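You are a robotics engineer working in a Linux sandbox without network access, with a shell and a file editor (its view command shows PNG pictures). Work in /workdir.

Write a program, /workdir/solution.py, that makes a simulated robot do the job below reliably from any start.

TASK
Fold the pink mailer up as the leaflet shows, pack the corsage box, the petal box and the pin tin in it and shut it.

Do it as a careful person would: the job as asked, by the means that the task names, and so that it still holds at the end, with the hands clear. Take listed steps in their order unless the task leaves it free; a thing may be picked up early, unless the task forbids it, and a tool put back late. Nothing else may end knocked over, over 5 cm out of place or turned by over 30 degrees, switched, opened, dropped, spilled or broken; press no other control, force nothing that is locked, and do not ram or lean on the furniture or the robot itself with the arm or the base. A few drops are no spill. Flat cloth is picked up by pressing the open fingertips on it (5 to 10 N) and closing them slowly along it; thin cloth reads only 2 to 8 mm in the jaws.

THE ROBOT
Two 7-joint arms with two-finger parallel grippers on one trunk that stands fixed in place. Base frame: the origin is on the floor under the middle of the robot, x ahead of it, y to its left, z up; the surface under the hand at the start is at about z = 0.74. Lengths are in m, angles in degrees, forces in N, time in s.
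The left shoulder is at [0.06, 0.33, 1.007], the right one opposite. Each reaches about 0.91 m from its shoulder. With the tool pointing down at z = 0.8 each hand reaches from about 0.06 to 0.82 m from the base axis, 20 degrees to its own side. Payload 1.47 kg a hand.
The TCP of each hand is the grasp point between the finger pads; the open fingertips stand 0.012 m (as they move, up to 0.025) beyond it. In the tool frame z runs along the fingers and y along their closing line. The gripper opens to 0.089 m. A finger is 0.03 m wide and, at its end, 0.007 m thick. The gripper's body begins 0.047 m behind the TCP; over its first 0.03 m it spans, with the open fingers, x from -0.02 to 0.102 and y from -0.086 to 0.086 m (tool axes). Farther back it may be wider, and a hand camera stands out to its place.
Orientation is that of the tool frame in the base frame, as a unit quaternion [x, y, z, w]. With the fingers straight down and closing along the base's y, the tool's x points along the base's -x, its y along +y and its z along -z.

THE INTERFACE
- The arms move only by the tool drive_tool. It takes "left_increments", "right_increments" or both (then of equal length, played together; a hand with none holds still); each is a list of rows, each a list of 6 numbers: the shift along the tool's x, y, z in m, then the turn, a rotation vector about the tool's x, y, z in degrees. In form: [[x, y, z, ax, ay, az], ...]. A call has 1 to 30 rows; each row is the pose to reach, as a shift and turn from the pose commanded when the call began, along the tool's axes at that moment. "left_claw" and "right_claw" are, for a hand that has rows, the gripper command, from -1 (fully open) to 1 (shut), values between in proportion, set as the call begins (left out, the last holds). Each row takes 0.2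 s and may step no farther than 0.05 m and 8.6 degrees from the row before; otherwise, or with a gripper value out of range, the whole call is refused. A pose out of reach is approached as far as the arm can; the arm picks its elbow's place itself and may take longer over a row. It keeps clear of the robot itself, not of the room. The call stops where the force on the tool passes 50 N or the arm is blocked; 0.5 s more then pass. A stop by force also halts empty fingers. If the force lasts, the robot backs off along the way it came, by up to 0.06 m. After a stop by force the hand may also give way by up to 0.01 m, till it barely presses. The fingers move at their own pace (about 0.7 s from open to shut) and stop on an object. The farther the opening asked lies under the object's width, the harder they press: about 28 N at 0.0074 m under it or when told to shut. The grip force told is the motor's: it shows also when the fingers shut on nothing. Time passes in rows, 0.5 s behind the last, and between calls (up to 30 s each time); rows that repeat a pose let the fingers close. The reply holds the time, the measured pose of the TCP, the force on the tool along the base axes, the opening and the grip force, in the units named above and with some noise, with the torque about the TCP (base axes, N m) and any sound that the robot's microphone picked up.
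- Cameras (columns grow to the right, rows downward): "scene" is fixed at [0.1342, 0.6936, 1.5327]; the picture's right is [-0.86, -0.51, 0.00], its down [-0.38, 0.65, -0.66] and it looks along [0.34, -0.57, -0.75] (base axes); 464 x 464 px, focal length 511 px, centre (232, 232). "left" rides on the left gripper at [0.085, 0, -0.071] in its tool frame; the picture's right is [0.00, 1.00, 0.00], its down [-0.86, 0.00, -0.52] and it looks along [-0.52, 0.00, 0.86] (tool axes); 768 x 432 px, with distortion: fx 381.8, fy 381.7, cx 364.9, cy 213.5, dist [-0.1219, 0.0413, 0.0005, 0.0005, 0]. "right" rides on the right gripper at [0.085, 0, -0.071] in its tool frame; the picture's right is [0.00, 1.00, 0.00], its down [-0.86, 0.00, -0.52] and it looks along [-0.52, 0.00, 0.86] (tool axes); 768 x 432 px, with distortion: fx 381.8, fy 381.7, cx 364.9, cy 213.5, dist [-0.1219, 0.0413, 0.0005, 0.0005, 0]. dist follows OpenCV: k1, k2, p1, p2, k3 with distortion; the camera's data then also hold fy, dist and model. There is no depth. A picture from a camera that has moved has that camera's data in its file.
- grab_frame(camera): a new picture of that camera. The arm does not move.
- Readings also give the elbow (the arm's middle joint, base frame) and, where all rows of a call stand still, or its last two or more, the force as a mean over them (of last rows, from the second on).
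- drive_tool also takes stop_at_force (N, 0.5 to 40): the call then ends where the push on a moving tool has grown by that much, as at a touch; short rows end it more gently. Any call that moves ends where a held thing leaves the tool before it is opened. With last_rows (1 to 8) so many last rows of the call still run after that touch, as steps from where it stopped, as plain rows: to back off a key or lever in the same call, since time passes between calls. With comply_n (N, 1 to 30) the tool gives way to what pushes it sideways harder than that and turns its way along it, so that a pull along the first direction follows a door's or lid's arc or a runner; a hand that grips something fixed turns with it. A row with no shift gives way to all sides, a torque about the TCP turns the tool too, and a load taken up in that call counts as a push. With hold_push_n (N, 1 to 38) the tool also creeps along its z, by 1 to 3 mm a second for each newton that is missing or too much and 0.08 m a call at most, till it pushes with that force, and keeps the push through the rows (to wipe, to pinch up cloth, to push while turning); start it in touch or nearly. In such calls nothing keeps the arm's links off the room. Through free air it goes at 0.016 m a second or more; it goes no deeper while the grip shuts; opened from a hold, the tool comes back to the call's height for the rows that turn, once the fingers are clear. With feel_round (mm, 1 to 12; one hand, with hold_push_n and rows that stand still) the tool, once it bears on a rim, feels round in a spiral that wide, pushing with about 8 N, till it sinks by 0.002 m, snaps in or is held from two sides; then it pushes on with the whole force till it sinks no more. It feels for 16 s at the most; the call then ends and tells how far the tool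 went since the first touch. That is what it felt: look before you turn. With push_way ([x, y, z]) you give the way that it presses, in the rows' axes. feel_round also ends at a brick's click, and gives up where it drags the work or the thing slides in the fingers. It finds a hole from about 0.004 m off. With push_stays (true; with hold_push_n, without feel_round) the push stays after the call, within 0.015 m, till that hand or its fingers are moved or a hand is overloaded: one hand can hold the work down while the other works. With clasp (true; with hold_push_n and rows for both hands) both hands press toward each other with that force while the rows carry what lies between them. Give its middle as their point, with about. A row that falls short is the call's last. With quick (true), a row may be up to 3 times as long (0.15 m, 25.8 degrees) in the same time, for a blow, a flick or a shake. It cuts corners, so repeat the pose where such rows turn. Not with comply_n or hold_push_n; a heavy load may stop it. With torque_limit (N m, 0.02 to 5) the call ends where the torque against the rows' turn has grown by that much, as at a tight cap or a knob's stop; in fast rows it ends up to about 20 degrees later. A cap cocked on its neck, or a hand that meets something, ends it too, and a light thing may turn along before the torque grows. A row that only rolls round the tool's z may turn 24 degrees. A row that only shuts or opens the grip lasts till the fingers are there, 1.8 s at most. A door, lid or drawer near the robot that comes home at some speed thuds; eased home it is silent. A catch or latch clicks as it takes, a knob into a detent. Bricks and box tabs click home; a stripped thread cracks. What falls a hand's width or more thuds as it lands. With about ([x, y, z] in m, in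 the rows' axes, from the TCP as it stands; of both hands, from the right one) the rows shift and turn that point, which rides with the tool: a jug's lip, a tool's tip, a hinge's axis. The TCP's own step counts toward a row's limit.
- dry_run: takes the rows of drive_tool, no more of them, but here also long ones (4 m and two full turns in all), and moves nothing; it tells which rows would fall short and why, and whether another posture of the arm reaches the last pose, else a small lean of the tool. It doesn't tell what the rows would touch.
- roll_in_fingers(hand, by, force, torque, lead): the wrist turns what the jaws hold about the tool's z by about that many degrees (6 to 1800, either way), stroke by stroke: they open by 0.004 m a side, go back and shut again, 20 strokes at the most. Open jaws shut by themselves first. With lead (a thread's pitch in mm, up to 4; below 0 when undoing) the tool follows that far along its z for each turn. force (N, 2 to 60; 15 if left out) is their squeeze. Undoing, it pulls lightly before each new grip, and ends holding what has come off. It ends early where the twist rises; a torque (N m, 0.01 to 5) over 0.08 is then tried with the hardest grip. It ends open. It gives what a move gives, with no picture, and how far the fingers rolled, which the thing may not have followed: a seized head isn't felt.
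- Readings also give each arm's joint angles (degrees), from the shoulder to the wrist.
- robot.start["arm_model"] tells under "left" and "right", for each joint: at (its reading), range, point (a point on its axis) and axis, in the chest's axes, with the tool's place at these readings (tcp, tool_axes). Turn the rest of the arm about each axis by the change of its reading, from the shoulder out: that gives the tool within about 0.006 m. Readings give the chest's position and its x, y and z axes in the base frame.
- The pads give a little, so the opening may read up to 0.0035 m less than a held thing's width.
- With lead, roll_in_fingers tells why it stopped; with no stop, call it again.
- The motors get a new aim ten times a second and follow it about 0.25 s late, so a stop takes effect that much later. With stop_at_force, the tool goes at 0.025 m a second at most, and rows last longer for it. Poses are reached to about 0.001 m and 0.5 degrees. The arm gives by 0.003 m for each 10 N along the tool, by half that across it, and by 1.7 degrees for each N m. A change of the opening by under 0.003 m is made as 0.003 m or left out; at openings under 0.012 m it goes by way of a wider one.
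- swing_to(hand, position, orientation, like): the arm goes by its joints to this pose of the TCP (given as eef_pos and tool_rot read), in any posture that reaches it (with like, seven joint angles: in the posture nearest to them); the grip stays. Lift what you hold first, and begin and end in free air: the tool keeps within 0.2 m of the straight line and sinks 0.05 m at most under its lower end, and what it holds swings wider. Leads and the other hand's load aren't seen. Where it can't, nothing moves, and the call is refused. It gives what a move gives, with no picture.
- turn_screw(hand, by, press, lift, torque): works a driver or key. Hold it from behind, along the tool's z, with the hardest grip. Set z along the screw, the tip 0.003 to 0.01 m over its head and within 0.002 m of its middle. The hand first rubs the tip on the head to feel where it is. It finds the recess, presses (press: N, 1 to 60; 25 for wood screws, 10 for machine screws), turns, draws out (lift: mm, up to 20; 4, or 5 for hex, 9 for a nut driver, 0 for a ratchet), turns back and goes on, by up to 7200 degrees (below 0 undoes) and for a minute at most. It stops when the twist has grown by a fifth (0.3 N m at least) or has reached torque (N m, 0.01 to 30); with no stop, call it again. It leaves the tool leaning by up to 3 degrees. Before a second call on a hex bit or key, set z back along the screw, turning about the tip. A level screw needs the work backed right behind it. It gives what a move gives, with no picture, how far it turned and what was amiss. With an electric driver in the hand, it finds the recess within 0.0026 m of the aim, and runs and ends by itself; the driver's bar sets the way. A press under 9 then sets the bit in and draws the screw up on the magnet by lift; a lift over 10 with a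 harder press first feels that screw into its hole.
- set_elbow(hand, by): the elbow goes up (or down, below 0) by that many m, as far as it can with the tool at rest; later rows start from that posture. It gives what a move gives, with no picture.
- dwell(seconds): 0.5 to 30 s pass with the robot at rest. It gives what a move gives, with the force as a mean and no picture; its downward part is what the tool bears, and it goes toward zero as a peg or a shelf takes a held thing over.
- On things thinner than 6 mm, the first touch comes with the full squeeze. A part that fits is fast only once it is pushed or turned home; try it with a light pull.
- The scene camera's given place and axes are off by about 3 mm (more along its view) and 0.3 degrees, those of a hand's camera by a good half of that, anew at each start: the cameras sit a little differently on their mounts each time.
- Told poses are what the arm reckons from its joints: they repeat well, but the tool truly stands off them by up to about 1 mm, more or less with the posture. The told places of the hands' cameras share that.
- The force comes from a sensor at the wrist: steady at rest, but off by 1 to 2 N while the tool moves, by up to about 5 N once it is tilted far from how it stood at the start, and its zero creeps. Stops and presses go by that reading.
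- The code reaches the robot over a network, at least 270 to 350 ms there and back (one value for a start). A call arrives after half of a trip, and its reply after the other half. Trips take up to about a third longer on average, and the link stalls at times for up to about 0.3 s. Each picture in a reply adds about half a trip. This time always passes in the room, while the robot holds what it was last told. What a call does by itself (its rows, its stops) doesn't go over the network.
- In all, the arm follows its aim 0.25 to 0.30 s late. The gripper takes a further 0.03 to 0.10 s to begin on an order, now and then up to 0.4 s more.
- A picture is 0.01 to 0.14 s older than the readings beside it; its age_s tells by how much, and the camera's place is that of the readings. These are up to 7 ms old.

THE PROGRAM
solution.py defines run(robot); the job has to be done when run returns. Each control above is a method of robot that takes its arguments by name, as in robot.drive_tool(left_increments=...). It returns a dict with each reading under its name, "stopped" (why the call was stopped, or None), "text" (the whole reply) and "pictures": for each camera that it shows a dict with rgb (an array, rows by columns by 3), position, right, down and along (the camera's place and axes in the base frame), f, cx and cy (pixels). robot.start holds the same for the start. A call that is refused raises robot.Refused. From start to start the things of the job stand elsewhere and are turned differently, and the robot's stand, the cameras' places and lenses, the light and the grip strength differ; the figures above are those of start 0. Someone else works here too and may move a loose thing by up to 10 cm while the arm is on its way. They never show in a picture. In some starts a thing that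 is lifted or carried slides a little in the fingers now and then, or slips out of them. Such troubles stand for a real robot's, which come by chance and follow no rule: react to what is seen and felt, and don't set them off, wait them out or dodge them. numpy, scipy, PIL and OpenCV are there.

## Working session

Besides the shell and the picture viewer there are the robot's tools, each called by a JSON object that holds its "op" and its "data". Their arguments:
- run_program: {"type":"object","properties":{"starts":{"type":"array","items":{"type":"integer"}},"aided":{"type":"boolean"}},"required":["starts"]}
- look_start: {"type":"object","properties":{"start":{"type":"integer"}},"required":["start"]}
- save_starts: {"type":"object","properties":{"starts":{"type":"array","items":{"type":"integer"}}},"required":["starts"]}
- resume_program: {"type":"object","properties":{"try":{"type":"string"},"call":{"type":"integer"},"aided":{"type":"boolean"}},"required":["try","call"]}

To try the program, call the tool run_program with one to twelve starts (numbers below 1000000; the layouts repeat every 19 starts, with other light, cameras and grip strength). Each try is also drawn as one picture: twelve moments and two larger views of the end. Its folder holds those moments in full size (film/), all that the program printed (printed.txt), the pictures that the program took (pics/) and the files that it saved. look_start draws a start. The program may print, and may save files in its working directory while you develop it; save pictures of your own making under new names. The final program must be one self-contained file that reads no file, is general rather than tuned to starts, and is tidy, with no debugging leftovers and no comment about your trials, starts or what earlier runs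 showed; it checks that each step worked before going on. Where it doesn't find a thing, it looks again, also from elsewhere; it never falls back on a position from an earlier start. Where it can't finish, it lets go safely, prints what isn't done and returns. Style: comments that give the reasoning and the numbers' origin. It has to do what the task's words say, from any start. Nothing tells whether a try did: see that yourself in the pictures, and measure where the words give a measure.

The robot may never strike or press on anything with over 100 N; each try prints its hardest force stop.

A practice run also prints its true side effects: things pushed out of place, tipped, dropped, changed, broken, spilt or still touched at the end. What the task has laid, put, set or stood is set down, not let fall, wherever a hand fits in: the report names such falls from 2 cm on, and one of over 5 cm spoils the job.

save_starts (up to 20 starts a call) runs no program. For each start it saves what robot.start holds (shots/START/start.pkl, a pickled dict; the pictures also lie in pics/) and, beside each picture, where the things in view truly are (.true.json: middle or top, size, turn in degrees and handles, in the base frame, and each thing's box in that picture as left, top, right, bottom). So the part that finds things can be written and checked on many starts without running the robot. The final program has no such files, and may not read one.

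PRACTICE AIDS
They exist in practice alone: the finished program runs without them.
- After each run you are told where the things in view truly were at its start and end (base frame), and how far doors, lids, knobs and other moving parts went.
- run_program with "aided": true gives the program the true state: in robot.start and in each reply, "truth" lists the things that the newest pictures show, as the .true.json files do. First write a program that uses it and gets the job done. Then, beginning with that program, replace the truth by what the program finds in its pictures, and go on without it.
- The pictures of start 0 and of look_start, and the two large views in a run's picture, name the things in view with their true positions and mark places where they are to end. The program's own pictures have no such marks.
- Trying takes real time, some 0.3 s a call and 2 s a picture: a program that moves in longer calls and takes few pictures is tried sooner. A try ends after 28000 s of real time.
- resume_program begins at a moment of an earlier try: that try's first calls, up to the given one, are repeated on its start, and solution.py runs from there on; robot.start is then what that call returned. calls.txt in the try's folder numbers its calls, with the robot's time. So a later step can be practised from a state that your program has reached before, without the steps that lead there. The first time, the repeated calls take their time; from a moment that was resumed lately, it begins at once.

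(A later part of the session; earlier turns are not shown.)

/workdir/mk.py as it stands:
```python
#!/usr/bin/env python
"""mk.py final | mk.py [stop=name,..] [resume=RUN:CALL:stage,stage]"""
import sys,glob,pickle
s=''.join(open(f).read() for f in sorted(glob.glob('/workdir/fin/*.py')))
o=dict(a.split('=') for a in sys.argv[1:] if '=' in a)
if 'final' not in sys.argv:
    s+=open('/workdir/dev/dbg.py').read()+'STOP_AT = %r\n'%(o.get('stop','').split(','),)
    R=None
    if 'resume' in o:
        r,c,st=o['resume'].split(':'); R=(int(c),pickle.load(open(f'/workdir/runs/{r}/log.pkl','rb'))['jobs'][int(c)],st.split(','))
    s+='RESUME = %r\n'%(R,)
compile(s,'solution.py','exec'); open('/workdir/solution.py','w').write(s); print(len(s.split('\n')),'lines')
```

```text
The mailer is folded, packed and shut.

start 113: the program ran to its end; ended at 735 s after 353 calls; force stops 0; side effects: none; picture: runs/076_start113/film.png
truly, at the start (base frame, m): pink mailer middle [0.408, 0.145, 0.741], turned -70.0 degrees; corsage box middle [0.47, -0.239, 0.756], turned -132.0 degrees; pink mailer inside top [0.412, 0.147, 0.743], turned -70.0 degrees; petal box middle [0.407, -0.183, 0.755], turned -132.0 degrees; pin tin middle [0.343, -0.127, 0.754], turned -132.0 degrees; pink mailer back wall middle [0.495, 0.177, 0.741], turned to -0.0 degrees (shut 90.0, open 0.0); pink mailer front wall middle [0.321, 0.114, 0.741], turned to 0.0 degrees (shut 90.0, open 0.0); pink mailer right outer wall middle [0.454, 0.018, 0.741], turned to 0.0 degrees (shut 90.0, open 0.0); pink mailer right back ear middle [0.537, 0.057, 0.741], turned to 0.0 degrees (shut 90.0, open 0.0); pink mailer left outer wall middle [0.362, 0.272, 0.741], turned to 0.0 degrees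 (shut 90.0, open 0.0); pink mailer left back ear middle [0.451, 0.296, 0.741], turned to 0.0 degrees (shut 90.0, open 0.0); pink mailer lid middle [0.581, 0.208, 0.741], turned to 0.0 degrees (shut 90.0, open 0.0); pink mailer right wall top middle [0.466, -0.014, 0.741], turned to 0.0 degrees (shut 90.0, open 0.0); pink mailer right front ear middle [0.365, -0.006, 0.741], turned to -0.0 degrees (shut 90.0, open 0.0); pink mailer left wall top middle [0.35, 0.305, 0.741], turned to 0.0 degrees (shut 90.0, open 0.0); pink mailer left front ear middle [0.278, 0.234, 0.741], turned to -0.0 degrees (shut 90.0, open 0.0)
truly, at the end (base frame, m): pink mailer left wall top middle [0.456, 0.308, 0.805], turned to 90.0 degrees (shut 90.0, open 0.0); pink mailer left outer wall middle [0.456, 0.311, 0.773], turned to 89.6 degrees (shut 90.0, open 0.0); pink mailer left lid wing middle [0.456, 0.3, 0.779], turned to 89.1 degrees (shut 90.0, open 0.0); pink mailer left inner wall middle [0.456, 0.304, 0.773], turned to 89.3 degrees (shut 90.0, open 0.0); pink mailer right wall top middle [0.451, 0.108, 0.804], turned to 92.5 degrees (shut 90.0, open 0.0); pink mailer lid middle [0.454, 0.208, 0.802], turned to 91.5 degrees (shut 90.0, open 0.0); pink mailer right outer wall middle [0.451, 0.104, 0.773], turned to 89.6 degrees (shut 90.0, open 0.0); pink mailer back wall middle [0.515, 0.206, 0.773], turned to 90.7 degrees (shut 90.0, open 0.0); pink mailer tuck flap middle [0.395, 0.209, 0.772], turned to 88.1 degrees (shut 90.0, open 0.0); pink mailer right inner wall middle [0.451, 0.111, 0.773], turned to 86.9 degrees (shut 90.0, open 0.0); pink mailer front wall middle [0.392, 0.209, 0.773], turned to 89.7 degrees (shut 90.0, open 0.0); pink mailer right lid wing middle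 [0.452, 0.121, 0.779], turned to 103.2 degrees (shut 90.0, open 0.0); order board middle [0.407, -0.183, 0.743], turned -132.0 degrees
truly, parts that move: pink mailer back wall turns from 90 (shut) to 0 (open) degrees: -0 at the start, -0.1 to 163 on the way, 90.7 at the end; pink mailer front wall turns from 90 (shut) to 0 (open) degrees: 0 at the start, 0 to 160.9 on the way, 89.7 at the end; pink mailer right outer wall turns from 90 (shut) to 0 (open) degrees: 0 at the start, -0.2 to 90.4 on the way, 89.6 at the end; pink mailer right back ear turns from 90 (shut) to 0 (open) degrees: 0 at the start, -78.8 to 159 on the way, 89.6 at the end; pink mailer left outer wall turns from 90 (shut) to 0 (open) degrees: 0 at the start, 0 to 90.4 on the way, 89.6 at the end; pink mailer left back ear turns from 90 (shut) to 0 (open) degrees: 0 at the start, -78.8 to 159.6 on the way, 89.5 at the end; pink mailer lid turns from 90 (shut) to 0 (open) degrees: 0 at the start, -78.2 to 91.5 on the way, 91.5 at the end; pink mailer right wall top turns from 90 (shut) to 0 (open) degrees: 0 at the start, 0 to 99 on the way, 92.5 at the end
The mailer is folded, packed and shut.

start 114: the program ran to its end; ended at 695 s after 344 calls; force stops 0; side effects: none; picture: runs/076_start114/film.png
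truly, at the start (base frame, m): pink mailer middle [0.419, 0.2, 0.741], turned -79.0 degrees; corsage box middle [0.517, -0.177, 0.756], turned -90.0 degrees; pink mailer inside top [0.423, 0.201, 0.743], turned -79.0 degrees; petal box middle [0.432, -0.177, 0.755], turned -90.0 degrees; pin tin middle [0.347, -0.177, 0.754], turned -90.0 degrees; pink mailer back wall middle [0.511, 0.217, 0.741], turned to -0.0 degrees (shut 90.0, open 0.0); pink mailer left back ear middle [0.486, 0.342, 0.741], turned to 0.0 degrees (shut 90.0, open 0.0); pink mailer lid middle [0.6, 0.234, 0.741], turned to 0.0 degrees (shut 90.0, open 0.0); pink mailer left outer wall middle [0.394, 0.333, 0.741], turned to 0.0 degrees (shut 90.0, open 0.0); pink mailer left lid wing middle [0.58, 0.347, 0.741], turned to 0.0 degrees (shut 90.0, open 0.0); pink mailer left wall top middle [0.388, 0.367, 0.741], turned to 0.0 degrees (shut 90.0, open 0.0); order board middle [0.432, -0.177, 0.743], turned -90.0 degrees; pink mailer right back ear middle [0.533, 0.092, 0.741], turned to 0.0 degrees (shut 90.0, open 0.0); pink mailer front wall middle [0.328, 0.183, 0.741], turned to 0.0 degrees (shut 90.0, open 0.0); pink mailer right outer wall middle [0.444, 0.067, 0.741], turned to 0.0 degrees (shut 90.0, open 0.0); pink mailer right lid wing middle [0.622, 0.12, 0.741], turned to 0.0 degrees (shut 90.0, open 0.0)
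truly, at the end (base frame, m): pink mailer middle [0.44, 0.208, 0.741], turned -90.0 degrees; pink mailer left wall top middle [0.44, 0.308, 0.804], turned to 92.6 degrees (shut 90.0, open 0.0); pink mailer left outer wall middle [0.44, 0.312, 0.773], turned to 89.6 degrees (shut 90.0, open 0.0); pink mailer left lid wing middle [0.441, 0.301, 0.779], turned to 89.0 degrees (shut 90.0, open 0.0); pink mailer left inner wall middle [0.44, 0.305, 0.773], turned to 86.7 degrees (shut 90.0, open 0.0); pink mailer right wall top middle [0.439, 0.108, 0.804], turned to 92.2 degrees (shut 90.0, open 0.0); pink mailer lid middle [0.44, 0.208, 0.802], turned to 91.5 degrees (shut 90.0, open 0.0); pink mailer right outer wall middle [0.439, 0.105, 0.773], turned to 89.6 degrees (shut 90.0, open 0.0); pink mailer tuck flap middle [0.381, 0.208, 0.772], turned to 88.1 degrees (shut 90.0, open 0.0); pink mailer front wall middle [0.378, 0.208, 0.773], turned to 89.7 degrees (shut 90.0, open 0.0); pink mailer back wall middle [0.501, 0.208, 0.773], turned to 90.7 degrees (shut 90.0, open 0.0); pink mailer right inner wall middle [0.439, 0.112, 0.773], turned to 87.1 degrees (shut 90.0, open 0.0); pink mailer right lid wing middle [0.44, 0.122, 0.779], turned to 103.2 degrees (shut 90.0, open 0.0); order board middle [0.432, -0.177, 0.743], turned -90.0 degrees
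truly, parts that move: pink mailer back wall turns from 90 (shut) to 0 (open) degrees: -0 at the start, -0.1 to 162.9 on the way, 90.7 at the end; pink mailer left back ear turns from 90 (shut) to 0 (open) degrees: 0 at the start, -78.8 to 161.9 on the way, 89.6 at the end; pink mailer lid turns from 90 (shut) to 0 (open) degrees: 0 at the start, -77.8 to 91.5 on the way, 91.5 at the end; pink mailer left outer wall turns from 90 (shut) to 0 (open) degrees: 0 at the start, 0 to 90.4 on the way, 89.6 at the end; pink mailer left lid wing turns from 90 (shut) to 0 (open) degrees: 0 at the start, 0 to 163.9 on the way, 89 at the end; pink mailer left wall top turns from 90 (shut) to 0 (open) degrees: 0 at the start, 0 to 98.9 on the way, 92.6 at the end; pink mailer right back ear turns from 90 (shut) to 0 (open) degrees: 0 at the start, -40.2 to 157.6 on the way, 89.6 at the end; pink mailer front wall turns from 90 (shut) to 0 (open) degrees: 0 at the start, 0 to 160.8 on the way, 89.7 at the end
The mailer is folded, packed and shut.

start 115: the program ran to its end; ended at 710 s after 340 calls; force stops 0; side effects: none; picture: runs/076_start115/film.png
truly, at the start (base frame, m): pink mailer middle [0.343, 0.181, 0.741], turned -123.0 degrees; corsage box middle [0.448, -0.217, 0.756], turned 93.0 degrees; pink mailer inside top [0.346, 0.179, 0.743], turned -123.0 degrees; petal box middle [0.533, -0.214, 0.755], turned 93.0 degrees; pin tin middle [0.618, -0.21, 0.754], turned 93.0 degrees; order board middle [0.533, -0.214, 0.743], turned 93.0 degrees; pink mailer back wall middle [0.421, 0.13, 0.741], turned to -0.0 degrees (shut 90.0, open 0.0); pink mailer left back ear middle [0.489, 0.238, 0.741], turned to 0.0 degrees (shut 90.0,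 open 0.0); pink mailer left outer wall middle [0.417, 0.294, 0.741], turned to 0.0 degrees (shut 90.0, open 0.0); pink mailer right lid wing middle [0.436, -0.017, 0.741], turned to 0.0 degrees (shut 90.0, open 0.0); pink mailer lid middle [0.498, 0.08, 0.741], turned to 0.0 degrees (shut 90.0, open 0.0); pink mailer left lid wing middle [0.561, 0.177, 0.741], turned to 0.0 degrees (shut 90.0, open 0.0); pink mailer left wall top middle [0.436, 0.323, 0.741], turned to 0.0 degrees (shut 90.0, open 0.0); pink mailer front wall middle [0.265, 0.231, 0.741], turned to 0.0 degrees (shut 90.0, open 0.0); pink mailer left inner wall middle [0.454, 0.352, 0.741], turned to 0.0 degrees (shut 90.0, open 0.0); pink mailer left front ear middle [0.335, 0.338, 0.741], turned to -0.0 degrees (shut 90.0, open 0.0)
truly, at the end (base frame, m): pink mailer left wall top middle [0.445, 0.31, 0.804], turned to 91.9 degrees (shut 90.0, open 0.0); pink mailer left outer wall middle [0.445, 0.313, 0.773], turned to 89.6 degrees (shut 90.0, open 0.0); pink mailer left lid wing middle [0.446, 0.302, 0.779], turned to 89.0 degrees (shut 90.0, open 0.0); pink mailer left inner wall middle [0.445, 0.306, 0.773], turned to 87.5 degrees (shut 90.0, open 0.0); pink mailer right wall top middle [0.448, 0.109, 0.804], turned to 92.6 degrees (shut 90.0, open 0.0); pink mailer lid middle [0.447, 0.21, 0.802], turned to 91.5 degrees (shut 90.0, open 0.0); pink mailer right outer wall middle [0.448, 0.106, 0.773], turned to 89.6 degrees (shut 90.0, open 0.0); pink mailer back wall middle [0.508, 0.21, 0.773], turned to 90.7 degrees (shut 90.0, open 0.0); pink mailer tuck flap middle [0.388, 0.209, 0.772], turned to 88.1 degrees (shut 90.0, open 0.0); pink mailer front wall middle [0.385, 0.209, 0.773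], turned to 89.7 degrees (shut 90.0, open 0.0); pink mailer right inner wall middle [0.448, 0.113, 0.773], turned to 86.7 degrees (shut 90.0, open 0.0); pink mailer right lid wing middle [0.449, 0.123, 0.779], turned to 103.2 degrees (shut 90.0, open 0.0); order board middle [0.533, -0.214, 0.743], turned 93.0 degrees
truly, parts that move: pink mailer back wall turns from 90 (shut) to 0 (open) degrees: -0 at the start, -0.1 to 163.3 on the way, 90.7 at the end; pink mailer left back ear turns from 90 (shut) to 0 (open) degrees: 0 at the start, -78.8 to 162.4 on the way, 89.6 at the end; pink mailer left outer wall turns from 90 (shut) to 0 (open) degrees: 0 at the start, 0 to 90.4 on the way, 89.6 at the end; pink mailer right lid wing turns from 90 (shut) to 0 (open) degrees: 0 at the start, 0 to 172 on the way, 103.2 at the end; pink mailer lid turns from 90 (shut) to 0 (open) degrees: 0 at the start, -78.1 to 91.5 on the way, 91.5 at the end; pink mailer left lid wing turns from 90 (shut) to 0 (open) degrees: 0 at the start, 0 to 162.6 on the way, 89 at the end; pink mailer left wall top turns from 90 (shut) to 0 (open) degrees: 0 at the start, 0 to 99.1 on the way, 91.9 at the end; pink mailer front wall turns from 90 (shut) to 0 (open) degrees: 0 at the start, 0 to 160.9 on the way, 89.7 at the end
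The mailer is folded, packed and shut.

start 116: the program ran to its end; ended at 722 s after 380 calls; force stops 0; side effects: none; picture: runs/076_start116/film.png
truly, at the start (base frame, m): pink mailer middle [0.372, 0.109, 0.741], turned -110.0 degrees; corsage box middle [0.432, -0.273, 0.756], turned 82.0 degrees; pink mailer inside top [0.375, 0.108, 0.743], turned -110.0 degrees; petal box middle [0.516, -0.285, 0.755], turned 82.0 degrees; pin tin middle [0.6, -0.296, 0.754], turned 82.0 degrees; order board middle [0.516, -0.285, 0.743], turned 82.0 degrees; pink mailer back wall middle [0.459, 0.078, 0.741], turned to -0.0 degrees (shut 90.0, open 0.0); pink mailer lid middle [0.545, 0.047, 0.741], turned to 0.0 degrees (shut 90.0, open 0.0); pink mailer left back ear middle [0.501, 0.198, 0.741], turned to 0.0 degrees (shut 90.0, open 0.0); pink mailer left outer wall middle [0.417, 0.236, 0.741], turned to 0.0 degrees (shut 90.0, open 0.0); pink mailer left lid wing middle [0.585, 0.156, 0.741], turned to 0.0 degrees (shut 90.0, open 0.0); pink mailer right back ear middle [0.415, -0.042, 0.741], turned to 0.0 degrees (shut 90.0, open 0.0); pink mailer right lid wing middle [0.508, -0.062, 0.741], turned to 0.0 degrees (shut 90.0, open 0.0); pink mailer right outer wall middle [0.326, -0.018, 0.741], turned to 0.0 degrees (shut 90.0, open 0.0); pink mailer left wall top middle [0.428, 0.269, 0.741], turned to 0.0 degrees (shut 90.0, open 0.0); pink mailer front wall middle [0.284, 0.14, 0.741], turned to 0.0 degrees (shut 90.0, open 0.0)
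truly, at the end (base frame, m): pink mailer middle [0.435, 0.087, 0.741], turned -92.0 degrees; corsage box middle [0.434, 0.035, 0.753], turned -180.0 degrees; pink mailer inside top [0.439, 0.087, 0.743], turned -92.0 degrees; petal box middle [0.436, 0.159, 0.752], turned 178.0 degrees; pin tin middle [0.6, -0.296, 0.754], turned 82.0 degrees; pink mailer left lid wing middle [0.509, 0.2, 0.865], turned to 6.7 degrees (shut 90.0, open 0.0); pink mailer right lid wing middle [0.503, -0.031, 0.865], turned to 0.1 degrees (shut 90.0, open 0.0); pink mailer left wall top middle [0.439, 0.188, 0.805], turned to 89.8 degrees (shut 90.0, open 0.0); pink mailer right wall top middle [0.431, -0.013, 0.804], turned to 92.4 degrees (shut 90.0, open 0.0); pink mailer tuck flap middle [0.521, 0.084, 0.95], turned to 0.5 degrees (shut 90.0, open 0.0); pink mailer left outer wall middle [0.439, 0.191, 0.773], turned to 89.6 degrees (shut 90.0, open 0.0); pink mailer left front ear middle [0.405, 0.189, 0.772], turned to 89.5 degrees (shut 90.0, open 0.0); pink mailer left inner wall middle [0.439, 0.184, 0.774], turned to 89.6 degrees (shut 90.0, open 0.0); pink mailer right outer wall middle [0.431, -0.016, 0.773], turned to 89.6 degrees (shut 90.0, open 0.0); order board middle [0.516, -0.285, 0.743], turned 82.0 degrees; pink mailer left back ear middle [0.473, 0.186, 0.772], turned to 89.5 degrees (shut 90.0, open 0.0)
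truly, parts that move: pink mailer back wall turns from 90 (shut) to 0 (open) degrees: -0 at the start, -0.1 to 163.2 on the way, 89.5 at the end; pink mailer lid turns from 90 (shut) to 0 (open) degrees: 0 at the start, -78.2 to 19.7 on the way, -9 at the end; pink mailer left back ear turns from 90 (shut) to 0 (open) degrees: 0 at the start, -78.8 to 163 on the way, 89.5 at the end; pink mailer left outer wall turns from 90 (shut) to 0 (open) degrees: 0 at the start, 0 to 90.4 on the way, 89.6 at the end; pink mailer left lid wing turns from 90 (shut) to 0 (open) degrees: 0 at the start, 0 to 17.7 on the way, 6.7 at the end; pink mailer right back ear turns from 90 (shut) to 0 (open) degrees: 0 at the start, -78.8 to 157.1 on the way, 89.5 at the end; pink mailer right lid wing turns from 90 (shut) to 0 (open) degrees: 0 at the start, 0 to 0.1 on the way, 0.1 at the end; pink mailer right outer wall turns from 90 (shut) to 0 (open) degrees: 0 at the start, -0.3 to 90.4 on the way, 89.6 at the end
packing the petal box: stopped in row 14 (right hand): the held thing left the tool; the commanded pose is now the measured one; looking again
packing the petal box: stopped in row 2 (right hand): the held thing left the tool; the commanded pose is now the measured one; looking again
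packing the petal box: stopped in row 2 (right hand): the held thing left the tool; the commanded pose is now the measured one; looking again
packing the petal box: stopped in row 2 (right hand): the held thing left the tool; the commanded pose is now the measured one; looking again
packing the petal box: stopped in row 2 (right hand): the held thing left the tool; the commanded pose is now the measured one; looking again
Stopped: packing the petal box did not work. Not done: packing, shutting the mailer.

start 117: the program ran to its end; ended at 697 s after 347 calls; force stops 0; side effects: none; picture: runs/076_start117/film.png
truly, at the start (base frame, m): pink mailer middle [0.479, 0.035, 0.741], turned -137.0 degrees; corsage box middle [0.331, -0.241, 0.756], turned 68.0 degrees; pink mailer inside top [0.481, 0.032, 0.743], turned -137.0 degrees; petal box middle [0.41, -0.272, 0.755], turned 68.0 degrees; pin tin middle [0.489, -0.303, 0.754], turned 68.0 degrees; order board middle [0.41, -0.272, 0.743], turned 68.0 degrees; pink mailer front wall middle [0.415, 0.102, 0.741], turned to 0.0 degrees (shut 90.0, open 0.0); pink mailer right front ear middle [0.323, 0.014, 0.741], turned to -0.0 degrees (shut 90.0, open 0.0); pink mailer right outer wall middle [0.381, -0.058, 0.741], turned to 0.0 degrees (shut 90.0, open 0.0); pink mailer right wall top middle [0.355, -0.082, 0.741], turned to 0.0 degrees (shut 90.0, open 0.0); pink mailer right inner wall middle [0.331, -0.106, 0.741], turned to 0.0 degrees (shut 90.0, open 0.0); pink mailer back wall middle [0.543, -0.033, 0.741], turned to -0.0 degrees (shut 90.0, open 0.0); pink mailer right lid wing middle [0.522, -0.179, 0.741], turned to 0.0 degrees (shut 90.0, open 0.0); pink mailer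 right back ear middle [0.449, -0.119, 0.741], turned to 0.0 degrees (shut 90.0, open 0.0); pink mailer left front ear middle [0.508, 0.189, 0.741], turned to -0.0 degrees (shut 90.0, open 0.0); pink mailer left outer wall middle [0.577, 0.128, 0.741], turned to 0.0 degrees (shut 90.0, open 0.0)
truly, at the end (base frame, m): pink mailer left wall top middle [0.438, 0.308, 0.804], turned to 92.8 degrees (shut 90.0, open 0.0); pink mailer left outer wall middle [0.438, 0.311, 0.773], turned to 89.6 degrees (shut 90.0, open 0.0); pink mailer left lid wing middle [0.439, 0.3, 0.779], turned to 89.0 degrees (shut 90.0, open 0.0); pink mailer left inner wall middle [0.438, 0.304, 0.773], turned to 86.5 degrees (shut 90.0, open 0.0); pink mailer right wall top middle [0.447, 0.108, 0.804], turned to 92.5 degrees (shut 90.0, open 0.0); pink mailer lid middle [0.444, 0.208, 0.802], turned to 91.5 degrees (shut 90.0, open 0.0); pink mailer tuck flap middle [0.384, 0.205, 0.772], turned to 88.1 degrees (shut 90.0, open 0.0); pink mailer front wall middle [0.381, 0.205, 0.773], turned to 89.7 degrees (shut 90.0, open 0.0); pink mailer back wall middle [0.504, 0.211, 0.773], turned to 90.7 degrees (shut 90.0, open 0.0); pink mailer right outer wall middle [0.448, 0.105, 0.773], turned to 89.6 degrees (shut 90.0, open 0.0); pink mailer right inner wall middle [0.447, 0.112, 0.773], turned to 86.8 degrees (shut 90.0, open 0.0); pink mailer right lid wing middle [0.448, 0.122, 0.779], turned to 103.2 degrees (shut 90.0, open 0.0); order board middle [0.41, -0.272, 0.743], turned 68.0 degrees
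truly, parts that move: pink mailer front wall turns from 90 (shut) to 0 (open) degrees: 0 at the start, 0 to 160 on the way, 89.7 at the end; pink mailer right front ear turns from 90 (shut) to 0 (open) degrees: -0 at the start, -74.1 to 161.2 on the way, 89.5 at the end; pink mailer right outer wall turns from 90 (shut) to 0 (open) degrees: 0 at the start, 0 to 90.4 on the way, 89.6 at the end; pink mailer right wall top turns from 90 (shut) to 0 (open) degrees: 0 at the start, 0 to 98.9 on the way, 92.5 at the end; pink mailer right inner wall turns from 90 (shut) to 0 (open) degrees: 0 at the start, 0 to 108.3 on the way, 86.8 at the end; pink mailer back wall turns from 90 (shut) to 0 (open) degrees: -0 at the start, -0.1 to 163.5 on the way, 90.7 at the end; pink mailer right lid wing turns from 90 (shut) to 0 (open) degrees: 0 at the start, 0 to 172 on the way, 103.2 at the end; pink mailer right back ear turns from 90 (shut) to 0 (open) degrees: 0 at the start, -78.8 to 155.2 on the way, 89.6 at the end
The mailer is folded, packed and shut.

start 118: the program ran to its end; ended at 792 s after 397 calls; force stops 0; side effects: none; picture: runs/076_start118/film.png
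truly, at the start (base frame, m): pink mailer middle [0.585, 0.284, 0.741], turned -40.0 degrees; corsage box middle [0.614, -0.275, 0.756], turned -147.0 degrees; pink mailer inside top [0.588, 0.287, 0.743], turned -40.0 degrees; petal box middle [0.567, -0.204, 0.755], turned -147.0 degrees; pin tin middle [0.52, -0.133, 0.754], turned -147.0 degrees; order board middle [0.567, -0.204, 0.743], turned -147.0 degrees; pink mailer left front ear middle [0.429, 0.295, 0.741], turned to -0.0 degrees (shut 90.0, open 0.0); pink mailer front wall middle [0.526, 0.213, 0.741], turned to 0.0 degrees (shut 90.0, open 0.0); pink mailer left outer wall middle [0.482, 0.37, 0.741], turned to 0.0 degrees (shut 90.0, open 0.0); pink mailer left wall top middle [0.455, 0.393, 0.741], turned to 0.0 degrees (shut 90.0, open 0.0); pink mailer left inner wall middle [0.429, 0.415, 0.741], turned to 0.0 degrees (shut 90.0, open 0.0); pink mailer right front ear middle [0.624, 0.132, 0.741], turned to -0.0 degrees (shut 90.0, open 0.0); pink mailer left back ear middle [0.546, 0.436, 0.741], turned to 0.0 degrees (shut 90.0, open 0.0); pink mailer right outer wall middle [0.689, 0.197, 0.741], turned to 0.0 degrees (shut 90.0, open 0.0); pink mailer back wall middle [0.645, 0.355, 0.741], turned to -0.0 degrees (shut 90.0, open 0.0); pink mailer right wall top middle [0.715, 0.175, 0.741], turned to 0.0 degrees (shut 90.0, open 0.0)
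truly, at the end (base frame, m): pink mailer left wall top middle [0.439, 0.309, 0.804], turned to 92.5 degrees (shut 90.0, open 0.0); pink mailer left outer wall middle [0.439, 0.312, 0.773], turned to 89.6 degrees (shut 90.0, open 0.0); pink mailer left lid wing middle [0.44, 0.301, 0.779], turned to 89.0 degrees (shut 90.0, open 0.0); pink mailer left inner wall middle [0.439, 0.305, 0.773], turned to 86.9 degrees (shut 90.0, open 0.0); pink mailer right wall top middle [0.443, 0.108, 0.804], turned to 92.3 degrees (shut 90.0, open 0.0); pink mailer lid middle [0.441, 0.208, 0.802], turned to 91.5 degrees (shut 90.0, open 0.0); pink mailer right outer wall middle [0.443, 0.105, 0.773], turned to 89.6 degrees (shut 90.0, open 0.0); pink mailer back wall middle [0.502, 0.209, 0.773], turned to 90.7 degrees (shut 90.0, open 0.0); pink mailer tuck flap middle [0.382, 0.207, 0.772], turned to 88.1 degrees (shut 90.0, open 0.0); pink mailer front wall middle [0.379, 0.207, 0.773], turned to 89.7 degrees (shut 90.0, open 0.0); pink mailer right inner wall middle [0.442, 0.112, 0.773], turned to 87.0 degrees (shut 90.0, open 0.0); pink mailer right lid wing middle [0.443, 0.122, 0.779], turned to 103.2 degrees (shut 90.0, open 0.0); order board middle [0.567, -0.204, 0.743], turned -147.0 degrees
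truly, parts that move: pink mailer left front ear turns from 90 (shut) to 0 (open) degrees: -0 at the start, -78.9 to 163 on the way, 89.5 at the end; pink mailer front wall turns from 90 (shut) to 0 (open) degrees: 0 at the start, -0.5 to 161.6 on the way, 89.7 at the end; pink mailer left outer wall turns from 90 (shut) to 0 (open) degrees: 0 at the start, 0 to 90.4 on the way, 89.6 at the end; pink mailer left wall top turns from 90 (shut) to 0 (open) degrees: 0 at the start, 0 to 99 on the way, 92.5 at the end; pink mailer left inner wall turns from 90 (shut) to 0 (open) degrees: 0 at the start, 0 to 109.1 on the way, 86.9 at the end; pink mailer right front ear turns from 90 (shut) to 0 (open) degrees: -0 at the start, -78.9 to 163.8 on the way, 89.5 at the end; pink mailer left back ear turns from 90 (shut) to 0 (open) degrees: 0 at the start, -78.8 to 161.7 on the way, 89.5 at the end; pink mailer right outer wall turns from 90 (shut) to 0 (open) degrees: 0 at the start, -0.2 to 90.4 on the way, 89.6 at the end
packing the pin tin: stopped in row 5 (right hand): the held thing left the tool; the commanded pose is now the measured one; looking again
The mailer is folded, packed and shut.

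start 119: the program ran to its end; ended at 715 s after 352 calls; force stops 0; side effects: none; picture: runs/076_start119/film.png
truly, at the start (base frame, m): pink mailer middle [0.473, 0.147, 0.741], turned -62.0 degrees; corsage box middle [0.603, -0.161, 0.756], turned -25.0 degrees; pink mailer inside top [0.477, 0.149, 0.743], turned -62.0 degrees; petal box middle [0.567, -0.239, 0.755], turned -25.0 degrees; pin tin middle [0.532, -0.316, 0.754], turned -25.0 degrees; pink mailer front wall middle [0.391, 0.103, 0.741], turned to 0.0 degrees (shut 90.0, open 0.0); order board middle [0.567, -0.239, 0.743], turned -25.0 degrees; pink mailer right front ear middle [0.452, -0.008, 0.741], turned to -0.0 degrees (shut 90.0, open 0.0); pink mailer right outer wall middle [0.537, 0.028, 0.741], turned to 0.0 degrees (shut 90.0, open 0.0); pink mailer back wall middle [0.555, 0.191, 0.741], turned to -0.0 degrees (shut 90.0, open 0.0); pink mailer left front ear middle [0.332, 0.216, 0.741], turned to -0.0 degrees (shut 90.0, open 0.0); pink mailer left outer wall middle [0.41, 0.266, 0.741], turned to 0.0 degrees (shut 90.0, open 0.0); pink mailer right wall top middle [0.553, -0.003, 0.741], turned to 0.0 degrees (shut 90.0, open 0.0); pink mailer right back ear middle [0.614, 0.078, 0.741], turned to 0.0 degrees (shut 90.0, open 0.0); pink mailer right inner wall middle [0.57, -0.033, 0.741], turned to 0.0 degrees (shut 90.0, open 0.0); pink mailer left wall top middle [0.393, 0.297, 0.741], turned to 0.0 degrees (shut 90.0, open 0.0)
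truly, at the end (base frame, m): pink mailer left wall top middle [0.44, 0.306, 0.804], turned to 92.8 degrees (shut 90.0, open 0.0); pink mailer left outer wall middle [0.44, 0.31, 0.773], turned to 89.6 degrees (shut 90.0, open 0.0); pink mailer left inner wall middle [0.44, 0.302, 0.773], turned to 86.6 degrees (shut 90.0, open 0.0); pink mailer right wall top middle [0.442, 0.106, 0.804], turned to 90.7 degrees (shut 90.0, open 0.0); pink mailer lid middle [0.442, 0.206, 0.802], turned to 91.5 degrees (shut 90.0, open 0.0); pink mailer right outer wall middle [0.442, 0.103, 0.773], turned to 89.6 degrees (shut 90.0, open 0.0); pink mailer back wall middle [0.502, 0.207, 0.773], turned to 90.7 degrees (shut 90.0, open 0.0); pink mailer tuck flap middle [0.383, 0.206, 0.772], turned to 88.1 degrees (shut 90.0, open 0.0); pink mailer front wall middle [0.38, 0.206, 0.773], turned to 89.7 degrees (shut 90.0, open 0.0); pink mailer right inner wall middle [0.442, 0.11, 0.773], turned to 88.7 degrees (shut 90.0, open 0.0); pink mailer right lid wing middle [0.443, 0.119, 0.779], turned to 103.2 degrees (shut 90.0, open 0.0); order board middle [0.567, -0.239, 0.743], turned -25.0 degrees
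truly, parts that move: pink mailer front wall turns from 90 (shut) to 0 (open) degrees: 0 at the start, -0.1 to 160.3 on the way, 89.7 at the end; pink mailer right front ear turns from 90 (shut) to 0 (open) degrees: -0 at the start, -75 to 165.1 on the way, 89.5 at the end; pink mailer right outer wall turns from 90 (shut) to 0 (open) degrees: 0 at the start, -0.3 to 90.4 on the way, 89.6 at the end; pink mailer back wall turns from 90 (shut) to 0 (open) degrees: -0 at the start, -0.2 to 163 on the way, 90.7 at the end; pink mailer left front ear turns from 90 (shut) to 0 (open) degrees: -0 at the start, -75 to 163.6 on the way, 89.5 at the end; pink mailer left outer wall turns from 90 (shut) to 0 (open) degrees: 0 at the start, 0 to 90.4 on the way, 89.6 at the end; pink mailer right wall top turns from 90 (shut) to 0 (open) degrees: 0 at the start, 0 to 98.8 on the way, 90.7 at the end; pink mailer right back ear turns from 90 (shut) to 0 (open) degrees: 0 at the start, -78.8 to 156.4 on the way, 89.5 at the end
The mailer is folded, packed and shut.
```

View /workdir/runs/076_start116/film.png

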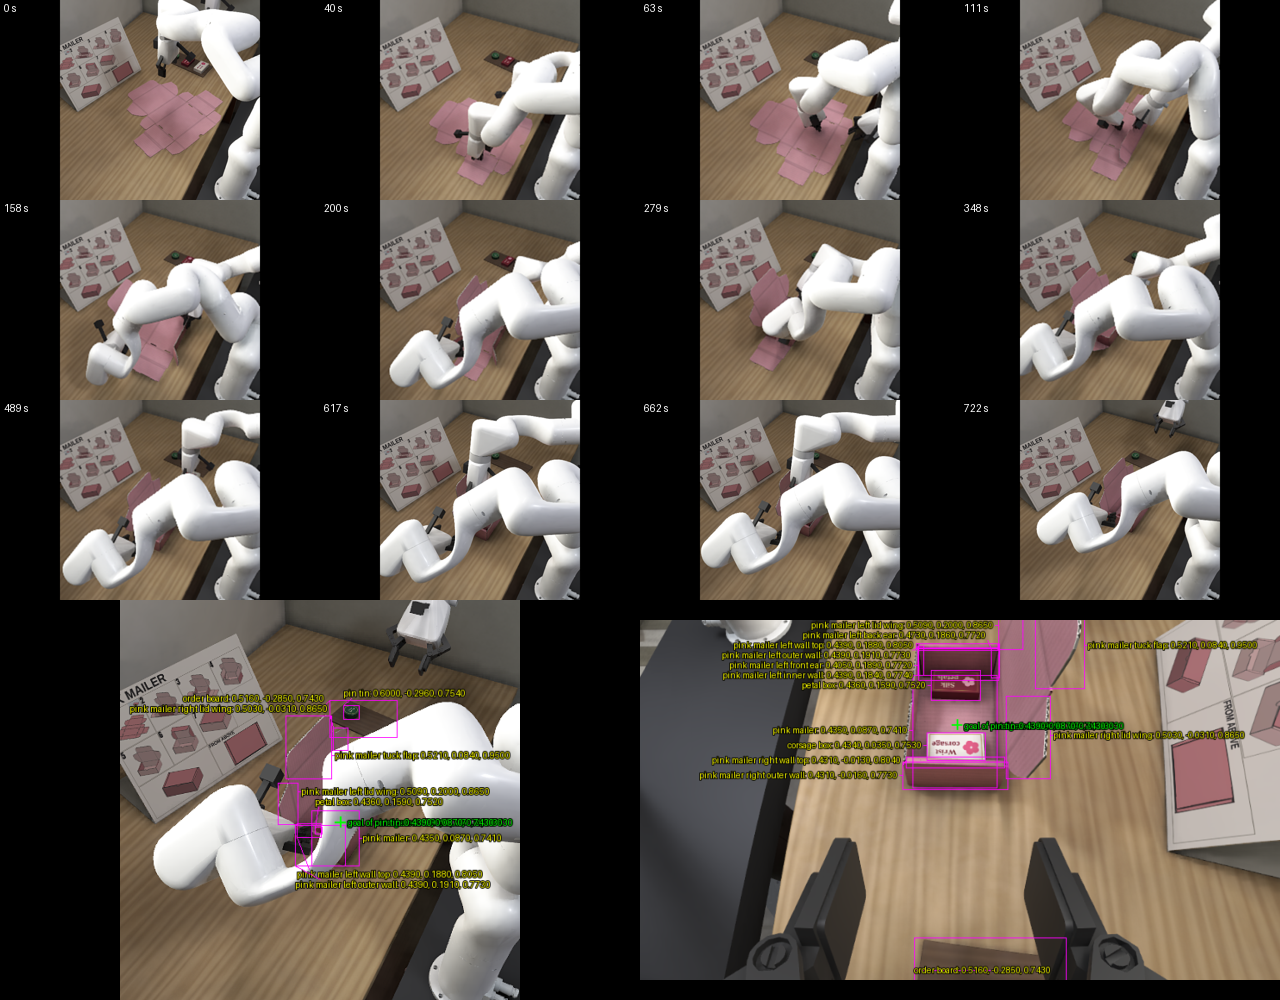

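```bash
cd /workdir; ls runs/076_start116 runs/076_start116/pics | tail -48 | tr '\n' ' '; sed -n '235,300p' runs/076_start116/calls.txt | awk '{printf "%s:%s:%s ", $1,$2,substr($4,1,5)}'; grep -n "ITEMS = " -B22 -A6 fin/b_model.py fin/c_see.py | cut -c1-170
```

```text
345_right.json 345_right.png 346_left.json 346_left.png 349_right.json 349_right.png 360_scene.json 360_scene.png 361_right.json 361_right.png 362_left.json 362_left.png 367_left.json 367_left.png 368_right.json 368_right.png 372_right.json 372_right.png 373_left.json 373_left.png 376_right.json 376_right.png 387_scene.json 387_scene.png 388_right.json 388_right.png 389_left.json 389_left.png 394_left.json 394_left.png 395_right.json 395_right.png 399_right.json 399_right.png 400_left.json 400_left.png 403_right.json 403_right.png 414_scene.json 414_scene.png 415_right.json 415_right.png 416_left.json 416_left.png 421_left.json 421_left.png 422_right.json 422_right.png 235:470.5:drive 236:473.1:swing 237:475.3:drive 238:475.7:grab_ 239:477.7:drive 240:481.6:drive 241:482.8:drive 242:484.6:drive 243:488.9:drive 244:489.3:grab_ 245:492.5:drive 246:495.3:drive 247:497.8:drive 248:499.3:drive 249:500.7:drive 250:501.1:grab_ 251:501.6:grab_ 252:504.0:swing 253:507.6:drive 254:508.0:grab_ 255:510.0:drive 256:514.0:drive 257:515.0:drive 258:517.0:drive 259:521.3:drive 260:521.7:grab_ 261:525.6:drive 262:526.9:drive 263:529.0:drive 264:530.2:drive 265:533.5:drive 266:533.9:grab_ 267:534.4:grab_ 268:534.8:grab_ 269:537.8:swing 270:539.1:swing 271:539.4:grab_ 272:540.0:grab_ 273:542.9:swing 274:545.6:drive 275:548.0:drive 276:548.3:grab_ 277:548.8:grab_ 278:551.6:drive 279:554.3:drive 280:554.7:grab_ 281:556.8:drive 282:558.2:drive 283:560.0:drive 284:562.7:drive 285:564.6:drive 286:565.9:drive 287:568.0:drive 288:569.3:drive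 289:572.8:drive 290:573.1:grab_ 291:573.6:grab_ 292:574.1:grab_ 293:576.0:drive 294:579.1:swing 295:580.6:drive 296:582.0:swing 297:582.4:grab_ 298:582.9:grab_ 299:585.8:swing 300:588.5:drive 
```

```bash
cd /workdir; grep -n "^ITEMS" -A6 fin/*.py | cut -c1-170; grep -n "^class Item" -A26 fin/*.py | cut -d- -f3- | cut -c1-150; grep -n "def tip_z" -A6 fin/*.py | cut -d- -f3-; grep -n "def gripper_parts" -A12 fin/*.py | cut -d- -f3-; python mk.py stop=fold_lid_parts; cat dev/dbg.py | sed -n 28,90p | cut -c1-170
```

```text
fin/d_find.py:117:ITEMS = {'corsage box': Item((0.08, 0.05, 0.02), is_white, -0.048, 8),
fin/d_find.py-118-         'petal box': Item((0.075, 0.045, 0.018), is_red, 0.054, -12),
fin/d_find.py-119-         'pin tin': Item((0.045, 0.045, 0.017), is_green, 0.004, 0, round_=True)}
fin/d_find.py-120-
fin/d_find.py-121-
fin/d_find.py-122-def find_item(view, item, mailer, around=(0.45, 0), within=0.5):
fin/d_find.py-123-    """Where the item lies in the area given, or None. 'match' is the overlap of its top with its colour
fin/d_find.py:75:class Item:
    """Something to pack: its size, its colour against the wood, and its place in the box."""

    def __init__(self, size, colour, y, lean, round_=False):
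        (self.length, self.width, self.height), self.colour, self.y, self.lean = size, colour, y, lean
        self.round = round_
        if round_:
            self.base = np.array([cs(a) * self.width / 2 for a in range(0, 360, 20)])
        else:
            self.base = np.array([(1, 1), (1, -1), (-1, -1), (-1, 1)]) * V(self.length, self.width) / 2

    def faces(self, state):
        xy = self.base @ spin((0, 0, 1), state['psi'])[:2, :2].T + (state['x'], state['y'])
        low, high = (np.c_[xy, np.full(len(xy), GROUND + z)] for z in (0, self.height))
        return [high] + [np.array([low[i - 1], low[i], high[i], high[i - 1]]) for i in range(len(xy))]

    def mask(self, view, free):
        """Its colour, with the print on it filled in."""
        found = self.colour(view.a * free, view.b * free, view.light).astype(np.uint8)
        found = cv2.morphologyEx(found, cv2.MORPH_OPEN, np.ones((2, 2), np.uint8))
        return cv2.morphologyEx(found, cv2.MORPH_CLOSE, np.ones((5, 5), np.uint8))


def is_white(a, b, light):
    return (a < -0.06) & (a + b > 0.02) & (light > -0.5)


fin/a_geom.py:41:def tip_z(opening):
    """How far the fingertips stand beyond the TCP: they swing on 55 mm links,
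    from 0.012 m when open to 0.025 m when shut."""
    return math.sqrt(0.055 ** 2 - (opening / 2 - 0.009) ** 2) - 0.0299


TIP = (0, 0, tip_z(0))
fin/c_see.py:12:def gripper_parts(pose, opening):
    """Corner points of the two fingers and of the body, a little enlarged."""
    def block(*levels):
        return np.array([(x, y, z) for z, xs, ys in levels for x in xs for y in ys]) @ pose.R.T + pose.tcp

    tip, w, x = tip_z(opening) + 0.002, opening / 2, (-0.017, 0.017)
    return [block((tip, x, s * V(w - 0.002, w + 0.009)), (tip - 0.012, x, s * V(w - 0.002, w + 0.016)),
                  (tip - 0.055, x, s * V(w - 0.002, w + 0.027))) for s in HAND] + [
        block((-0.035, (-0.028, 0.028), (-0.065, 0.065)), (-0.25, (-0.05, 0.05), (-0.055, 0.055)))]


class View:
    """A picture without its distortion, with colours taken relative to the wood.
1943 lines
                line = '#%d t=%.0f %s:%d' % (self.n, self.t, fr.name, fr.lineno)
                for h in ('left', 'right'):
                    p = V(*r[h + '_eef_pos']); p = Frame(self.T['x'], self.T['y'], self.T['psi']).local(p) if 'x' in self.T else p
                    line += ' | %s %s F%s w%.1f' % (h[0], np.round(p * 1000).astype(int).tolist(), np.round(r[h + '_force']).astype(int).tolist(), r[h + '_opening'] * 100
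                line += ' | ' + ' '.join('%s=%.0f' % (short(k), v) for k, v in self.T.items() if k in PANELS and abs(v) > 1.5)
                line += ' | q %s %s' % tuple(np.round(r[h + '_joint angles']).astype(int).tolist() for h in ('left', 'right')) + ' ey%.0f' % (1000 * r['right_elbow'][1]) 
                notes = [l for l in r['text'].split('\n') if l.strip() and 'joints allow' not in l and not l.startswith(('left_', 'right_', 'time', 'chest', 'truth', 'sto
                notes = [l for l in notes if not (l.startswith('hardest') and l in SEEN)]; SEEN.update(notes)
                with open('trace.txt', 'a') as o: o.write(line + ''.join('\n   >> ' + l for l in notes) + '\n')
                for l in notes[:2]: print('  #%d %s: %s' % (self.n, fr.name, l[:110]))
            return r
        return f
def short(k): return ''.join(w[0] for w in k.split()).upper() if ' ' in k else k
_view, _find, _calibrate = Job.view, find_mailer, calibrate
def view(self, camera, reply=None):
    v = _view(self, camera, reply); v.tag = (self.robot.n if reply is None else 0, camera)
    LOG['views'].append(dict(tag=v.tag, mount=self.mounts[camera].copy(), wood=v.wood_colour, hands=[(self.pose(s).tcp, self.pose(s).R, self.opening(s)) for s in HAND]))
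    return v
Job.view = view
def find_mailer(views, state, spread, sweeps=()):
    sw = [k for c in sweeps for k in c[0]]
    fit = s, e, share, count = _find(views, state, spread, sweeps); T = SPY.T
    LOG['fits'].append(dict(tags=[v.tag for v in views], state=dict(state), spread=spread, sweeps=sweeps, fit=(dict(s), e, share, count), truth=dict(T)))
    line = 'fit #%d q=%.2f n=%d' % (SPY.n, share, count)
    if 'x' in T:
        line += ' err %.1f %.1f %.1f' % (1e3 * (s['x'] - T['x']), 1e3 * (s['y'] - T['y']), s['psi'] - T['psi'])
        line += ''.join(' %s %.0f/%.0f' % (short(k), s.get(k, 0), T[k]) for k in PANELS if k in T and (abs(s.get(k, 0) - T[k]) > 3 or k in sw))
    else: line += ' %.3f %.3f %.1f' % (s['x'], s['y'], s['psi']) + ''.join(' %s %.0f' % (short(k), s[k]) for k in sw)
    print(line); return fit
def logged(fn):
    def wrapped(job, *a):
        print('== %s%s #%d t=%.0f' % (fn.__name__, a if a else '', SPY.n, SPY.t))
        LOG.setdefault('jobs', {})[SPY.n] = pickle.dumps({k: v for k, v in vars(job).items() if k not in ('robot', 'last', 'aim', 'edge', 'linkage', 'station')} | {'edge'
        if fn.__name__ in STOP_AT: raise GiveUp('stop for the test')
        r = fn(job, *a)
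        if fn.__name__ == 'calibrate': print('  mounts', *[np.round(job.mounts[h] * (1e3, 1e3, 1e3, 1, 1, 1), 1) for h in HAND.values()], 'edge', np.round(job.edge.o[:2],
        if fn.__name__ == 'pack': print('  things', [(n[:3], np.round(job.box.local(V(f['x'], f['y'], 0))[:2] * 1000).tolist(), n in SPY.T and np.round(Frame(SPY.T['x'], 
        return r
    return wrapped
for _n in 'survey calibrate lift_front crease_front fold_back fold_ears raise_side square_back roll_side pack hunt fold_lid_parts shut_lid tuck_flap'.split(): globals()[_
_run = run
def run(robot):
    global SPY
    SPY = Spy(robot)
    try:
        if RESUME:
            job = Job(SPY); d = pickle.loads(RESUME[1]); SPY.n = RESUME[0]
            az = d.pop('az'); e = d.pop('edge'); st = d.pop('station', (0.44, 0.2, 0)); job.station = st and Frame(*st); vars(job).update(d); job.locked |= {k for k in PA
            for s in HAND: job.aim[s].az = az[s]; job.sync(s)
            try:
                for st in RESUME[2]: globals()[st](job)
                print('done')
            except (GiveUp, Hitch) as e: print('Stopped', e)
        else: _run(SPY)
    finally: pickle.dump(LOG, open('log.pkl', 'wb'))
```

{"op": "run_program", "data": {"starts": [116], "aided": true}}

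```text
start 116: the program ran to its end; ended at 617 s after 316 calls; force stops 0; side effects: none; picture: runs/077_start116/film.png
truly, at the start (base frame, m): pink mailer middle [0.372, 0.109, 0.741], turned -110.0 degrees; corsage box middle [0.432, -0.273, 0.756], turned 82.0 degrees; pink mailer inside top [0.375, 0.108, 0.743], turned -110.0 degrees; petal box middle [0.516, -0.285, 0.755], turned 82.0 degrees; pin tin middle [0.6, -0.296, 0.754], turned 82.0 degrees; order board middle [0.516, -0.285, 0.743], turned 82.0 degrees; pink mailer back wall middle [0.459, 0.078, 0.741], turned to -0.0 degrees (shut 90.0, open 0.0); pink mailer lid middle [0.545, 0.047, 0.741], turned to 0.0 degrees (shut 90.0, open 0.0); pink mailer left back ear middle [0.501, 0.198, 0.741], turned to 0.0 degrees (shut 90.0, open 0.0); pink mailer left outer wall middle [0.417, 0.236, 0.741], turned to 0.0 degrees (shut 90.0, open 0.0); pink mailer left lid wing middle [0.585, 0.156, 0.741], turned to 0.0 degrees (shut 90.0, open 0.0); pink mailer right back ear middle [0.415, -0.042, 0.741], turned to 0.0 degrees (shut 90.0, open 0.0); pink mailer right lid wing middle [0.508, -0.062, 0.741], turned to 0.0 degrees (shut 90.0, open 0.0); pink mailer right outer wall middle [0.326, -0.018, 0.741], turned to 0.0 degrees (shut 90.0, open 0.0); pink mailer left wall top middle [0.428, 0.269, 0.741], turned to 0.0 degrees (shut 90.0, open 0.0); pink mailer front wall middle [0.284, 0.14, 0.741], turned to 0.0 degrees (shut 90.0, open 0.0)
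truly, at the end (base frame, m): pink mailer middle [0.445, 0.204, 0.741], turned -91.0 degrees; corsage box middle [0.445, 0.155, 0.753], turned 179.0 degrees; pink mailer inside top [0.449, 0.204, 0.743], turned -91.0 degrees; petal box middle [0.448, 0.254, 0.752], turned 179.0 degrees; pin tin middle [0.438, 0.207, 0.751], turned 82.0 degrees; pink mailer tuck flap middle [0.542, 0.201, 0.948], turned to 0.4 degrees (shut 90.0, open 0.0); pink mailer lid middle [0.522, 0.202, 0.863], turned to -11.9 degrees (shut 90.0, open 0.0); pink mailer right lid wing middle [0.519, 0.086, 0.864], turned to 0.1 degrees (shut 90.0, open 0.0); pink mailer left lid wing middle [0.522, 0.317, 0.864], turned to 7.0 degrees (shut 90.0, open 0.0); pink mailer right wall top middle [0.443, 0.103, 0.804], turned to 91.0 degrees (shut 90.0, open 0.0); pink mailer left wall top middle [0.448, 0.304, 0.804], turned to 93.1 degrees (shut 90.0, open 0.0); pink mailer front wall middle [0.383, 0.205, 0.773], turned to 89.1 degrees (shut 90.0, open 0.0); pink mailer back wall middle [0.507, 0.202, 0.773], turned to 88.7 degrees (shut 90.0, open 0.0); pink mailer right inner wall middle [0.443, 0.107, 0.773], turned to 88.3 degrees (shut 90.0, open 0.0); pink mailer right front ear middle [0.408, 0.104, 0.772], turned to 89.5 degrees (shut 90.0, open 0.0); pink mailer left inner wall middle [0.447, 0.3, 0.773], turned to 86.2 degrees (shut 90.0, open 0.0)
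truly, parts that move: pink mailer back wall turns from 90 (shut) to 0 (open) degrees: -0 at the start, -0.2 to 163 on the way, 88.7 at the end; pink mailer lid turns from 90 (shut) to 0 (open) degrees: 0 at the start, -78 to 19.5 on the way, -11.9 at the end; pink mailer left back ear turns from 90 (shut) to 0 (open) degrees: 0 at the start, -78.8 to 159.4 on the way, 89.5 at the end; pink mailer left outer wall turns from 90 (shut) to 0 (open) degrees: 0 at the start, 0 to 90.4 on the way, 89.6 at the end; pink mailer left lid wing turns from 90 (shut) to 0 (open) degrees: 0 at the start, 0 to 18 on the way, 7 at the end; pink mailer right back ear turns from 90 (shut) to 0 (open) degrees: 0 at the start, -78.8 to 157.5 on the way, 89.5 at the end; pink mailer right lid wing turns from 90 (shut) to 0 (open) degrees: 0 at the start, 0 to 0.1 on the way, 0.1 at the end; pink mailer right outer wall turns from 90 (shut) to 0 (open) degrees: 0 at the start, -0.3 to 90.4 on the way, 89.6 at the end
  #193 roll_side: stopped in row 3 (left hand): the held thing left the tool; the commanded pose is now the measured one
packing the pin tin: the fingers did not close on the pin tin; looking again
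Stopped: stop for the test. Not done: shutting the mailer.
```

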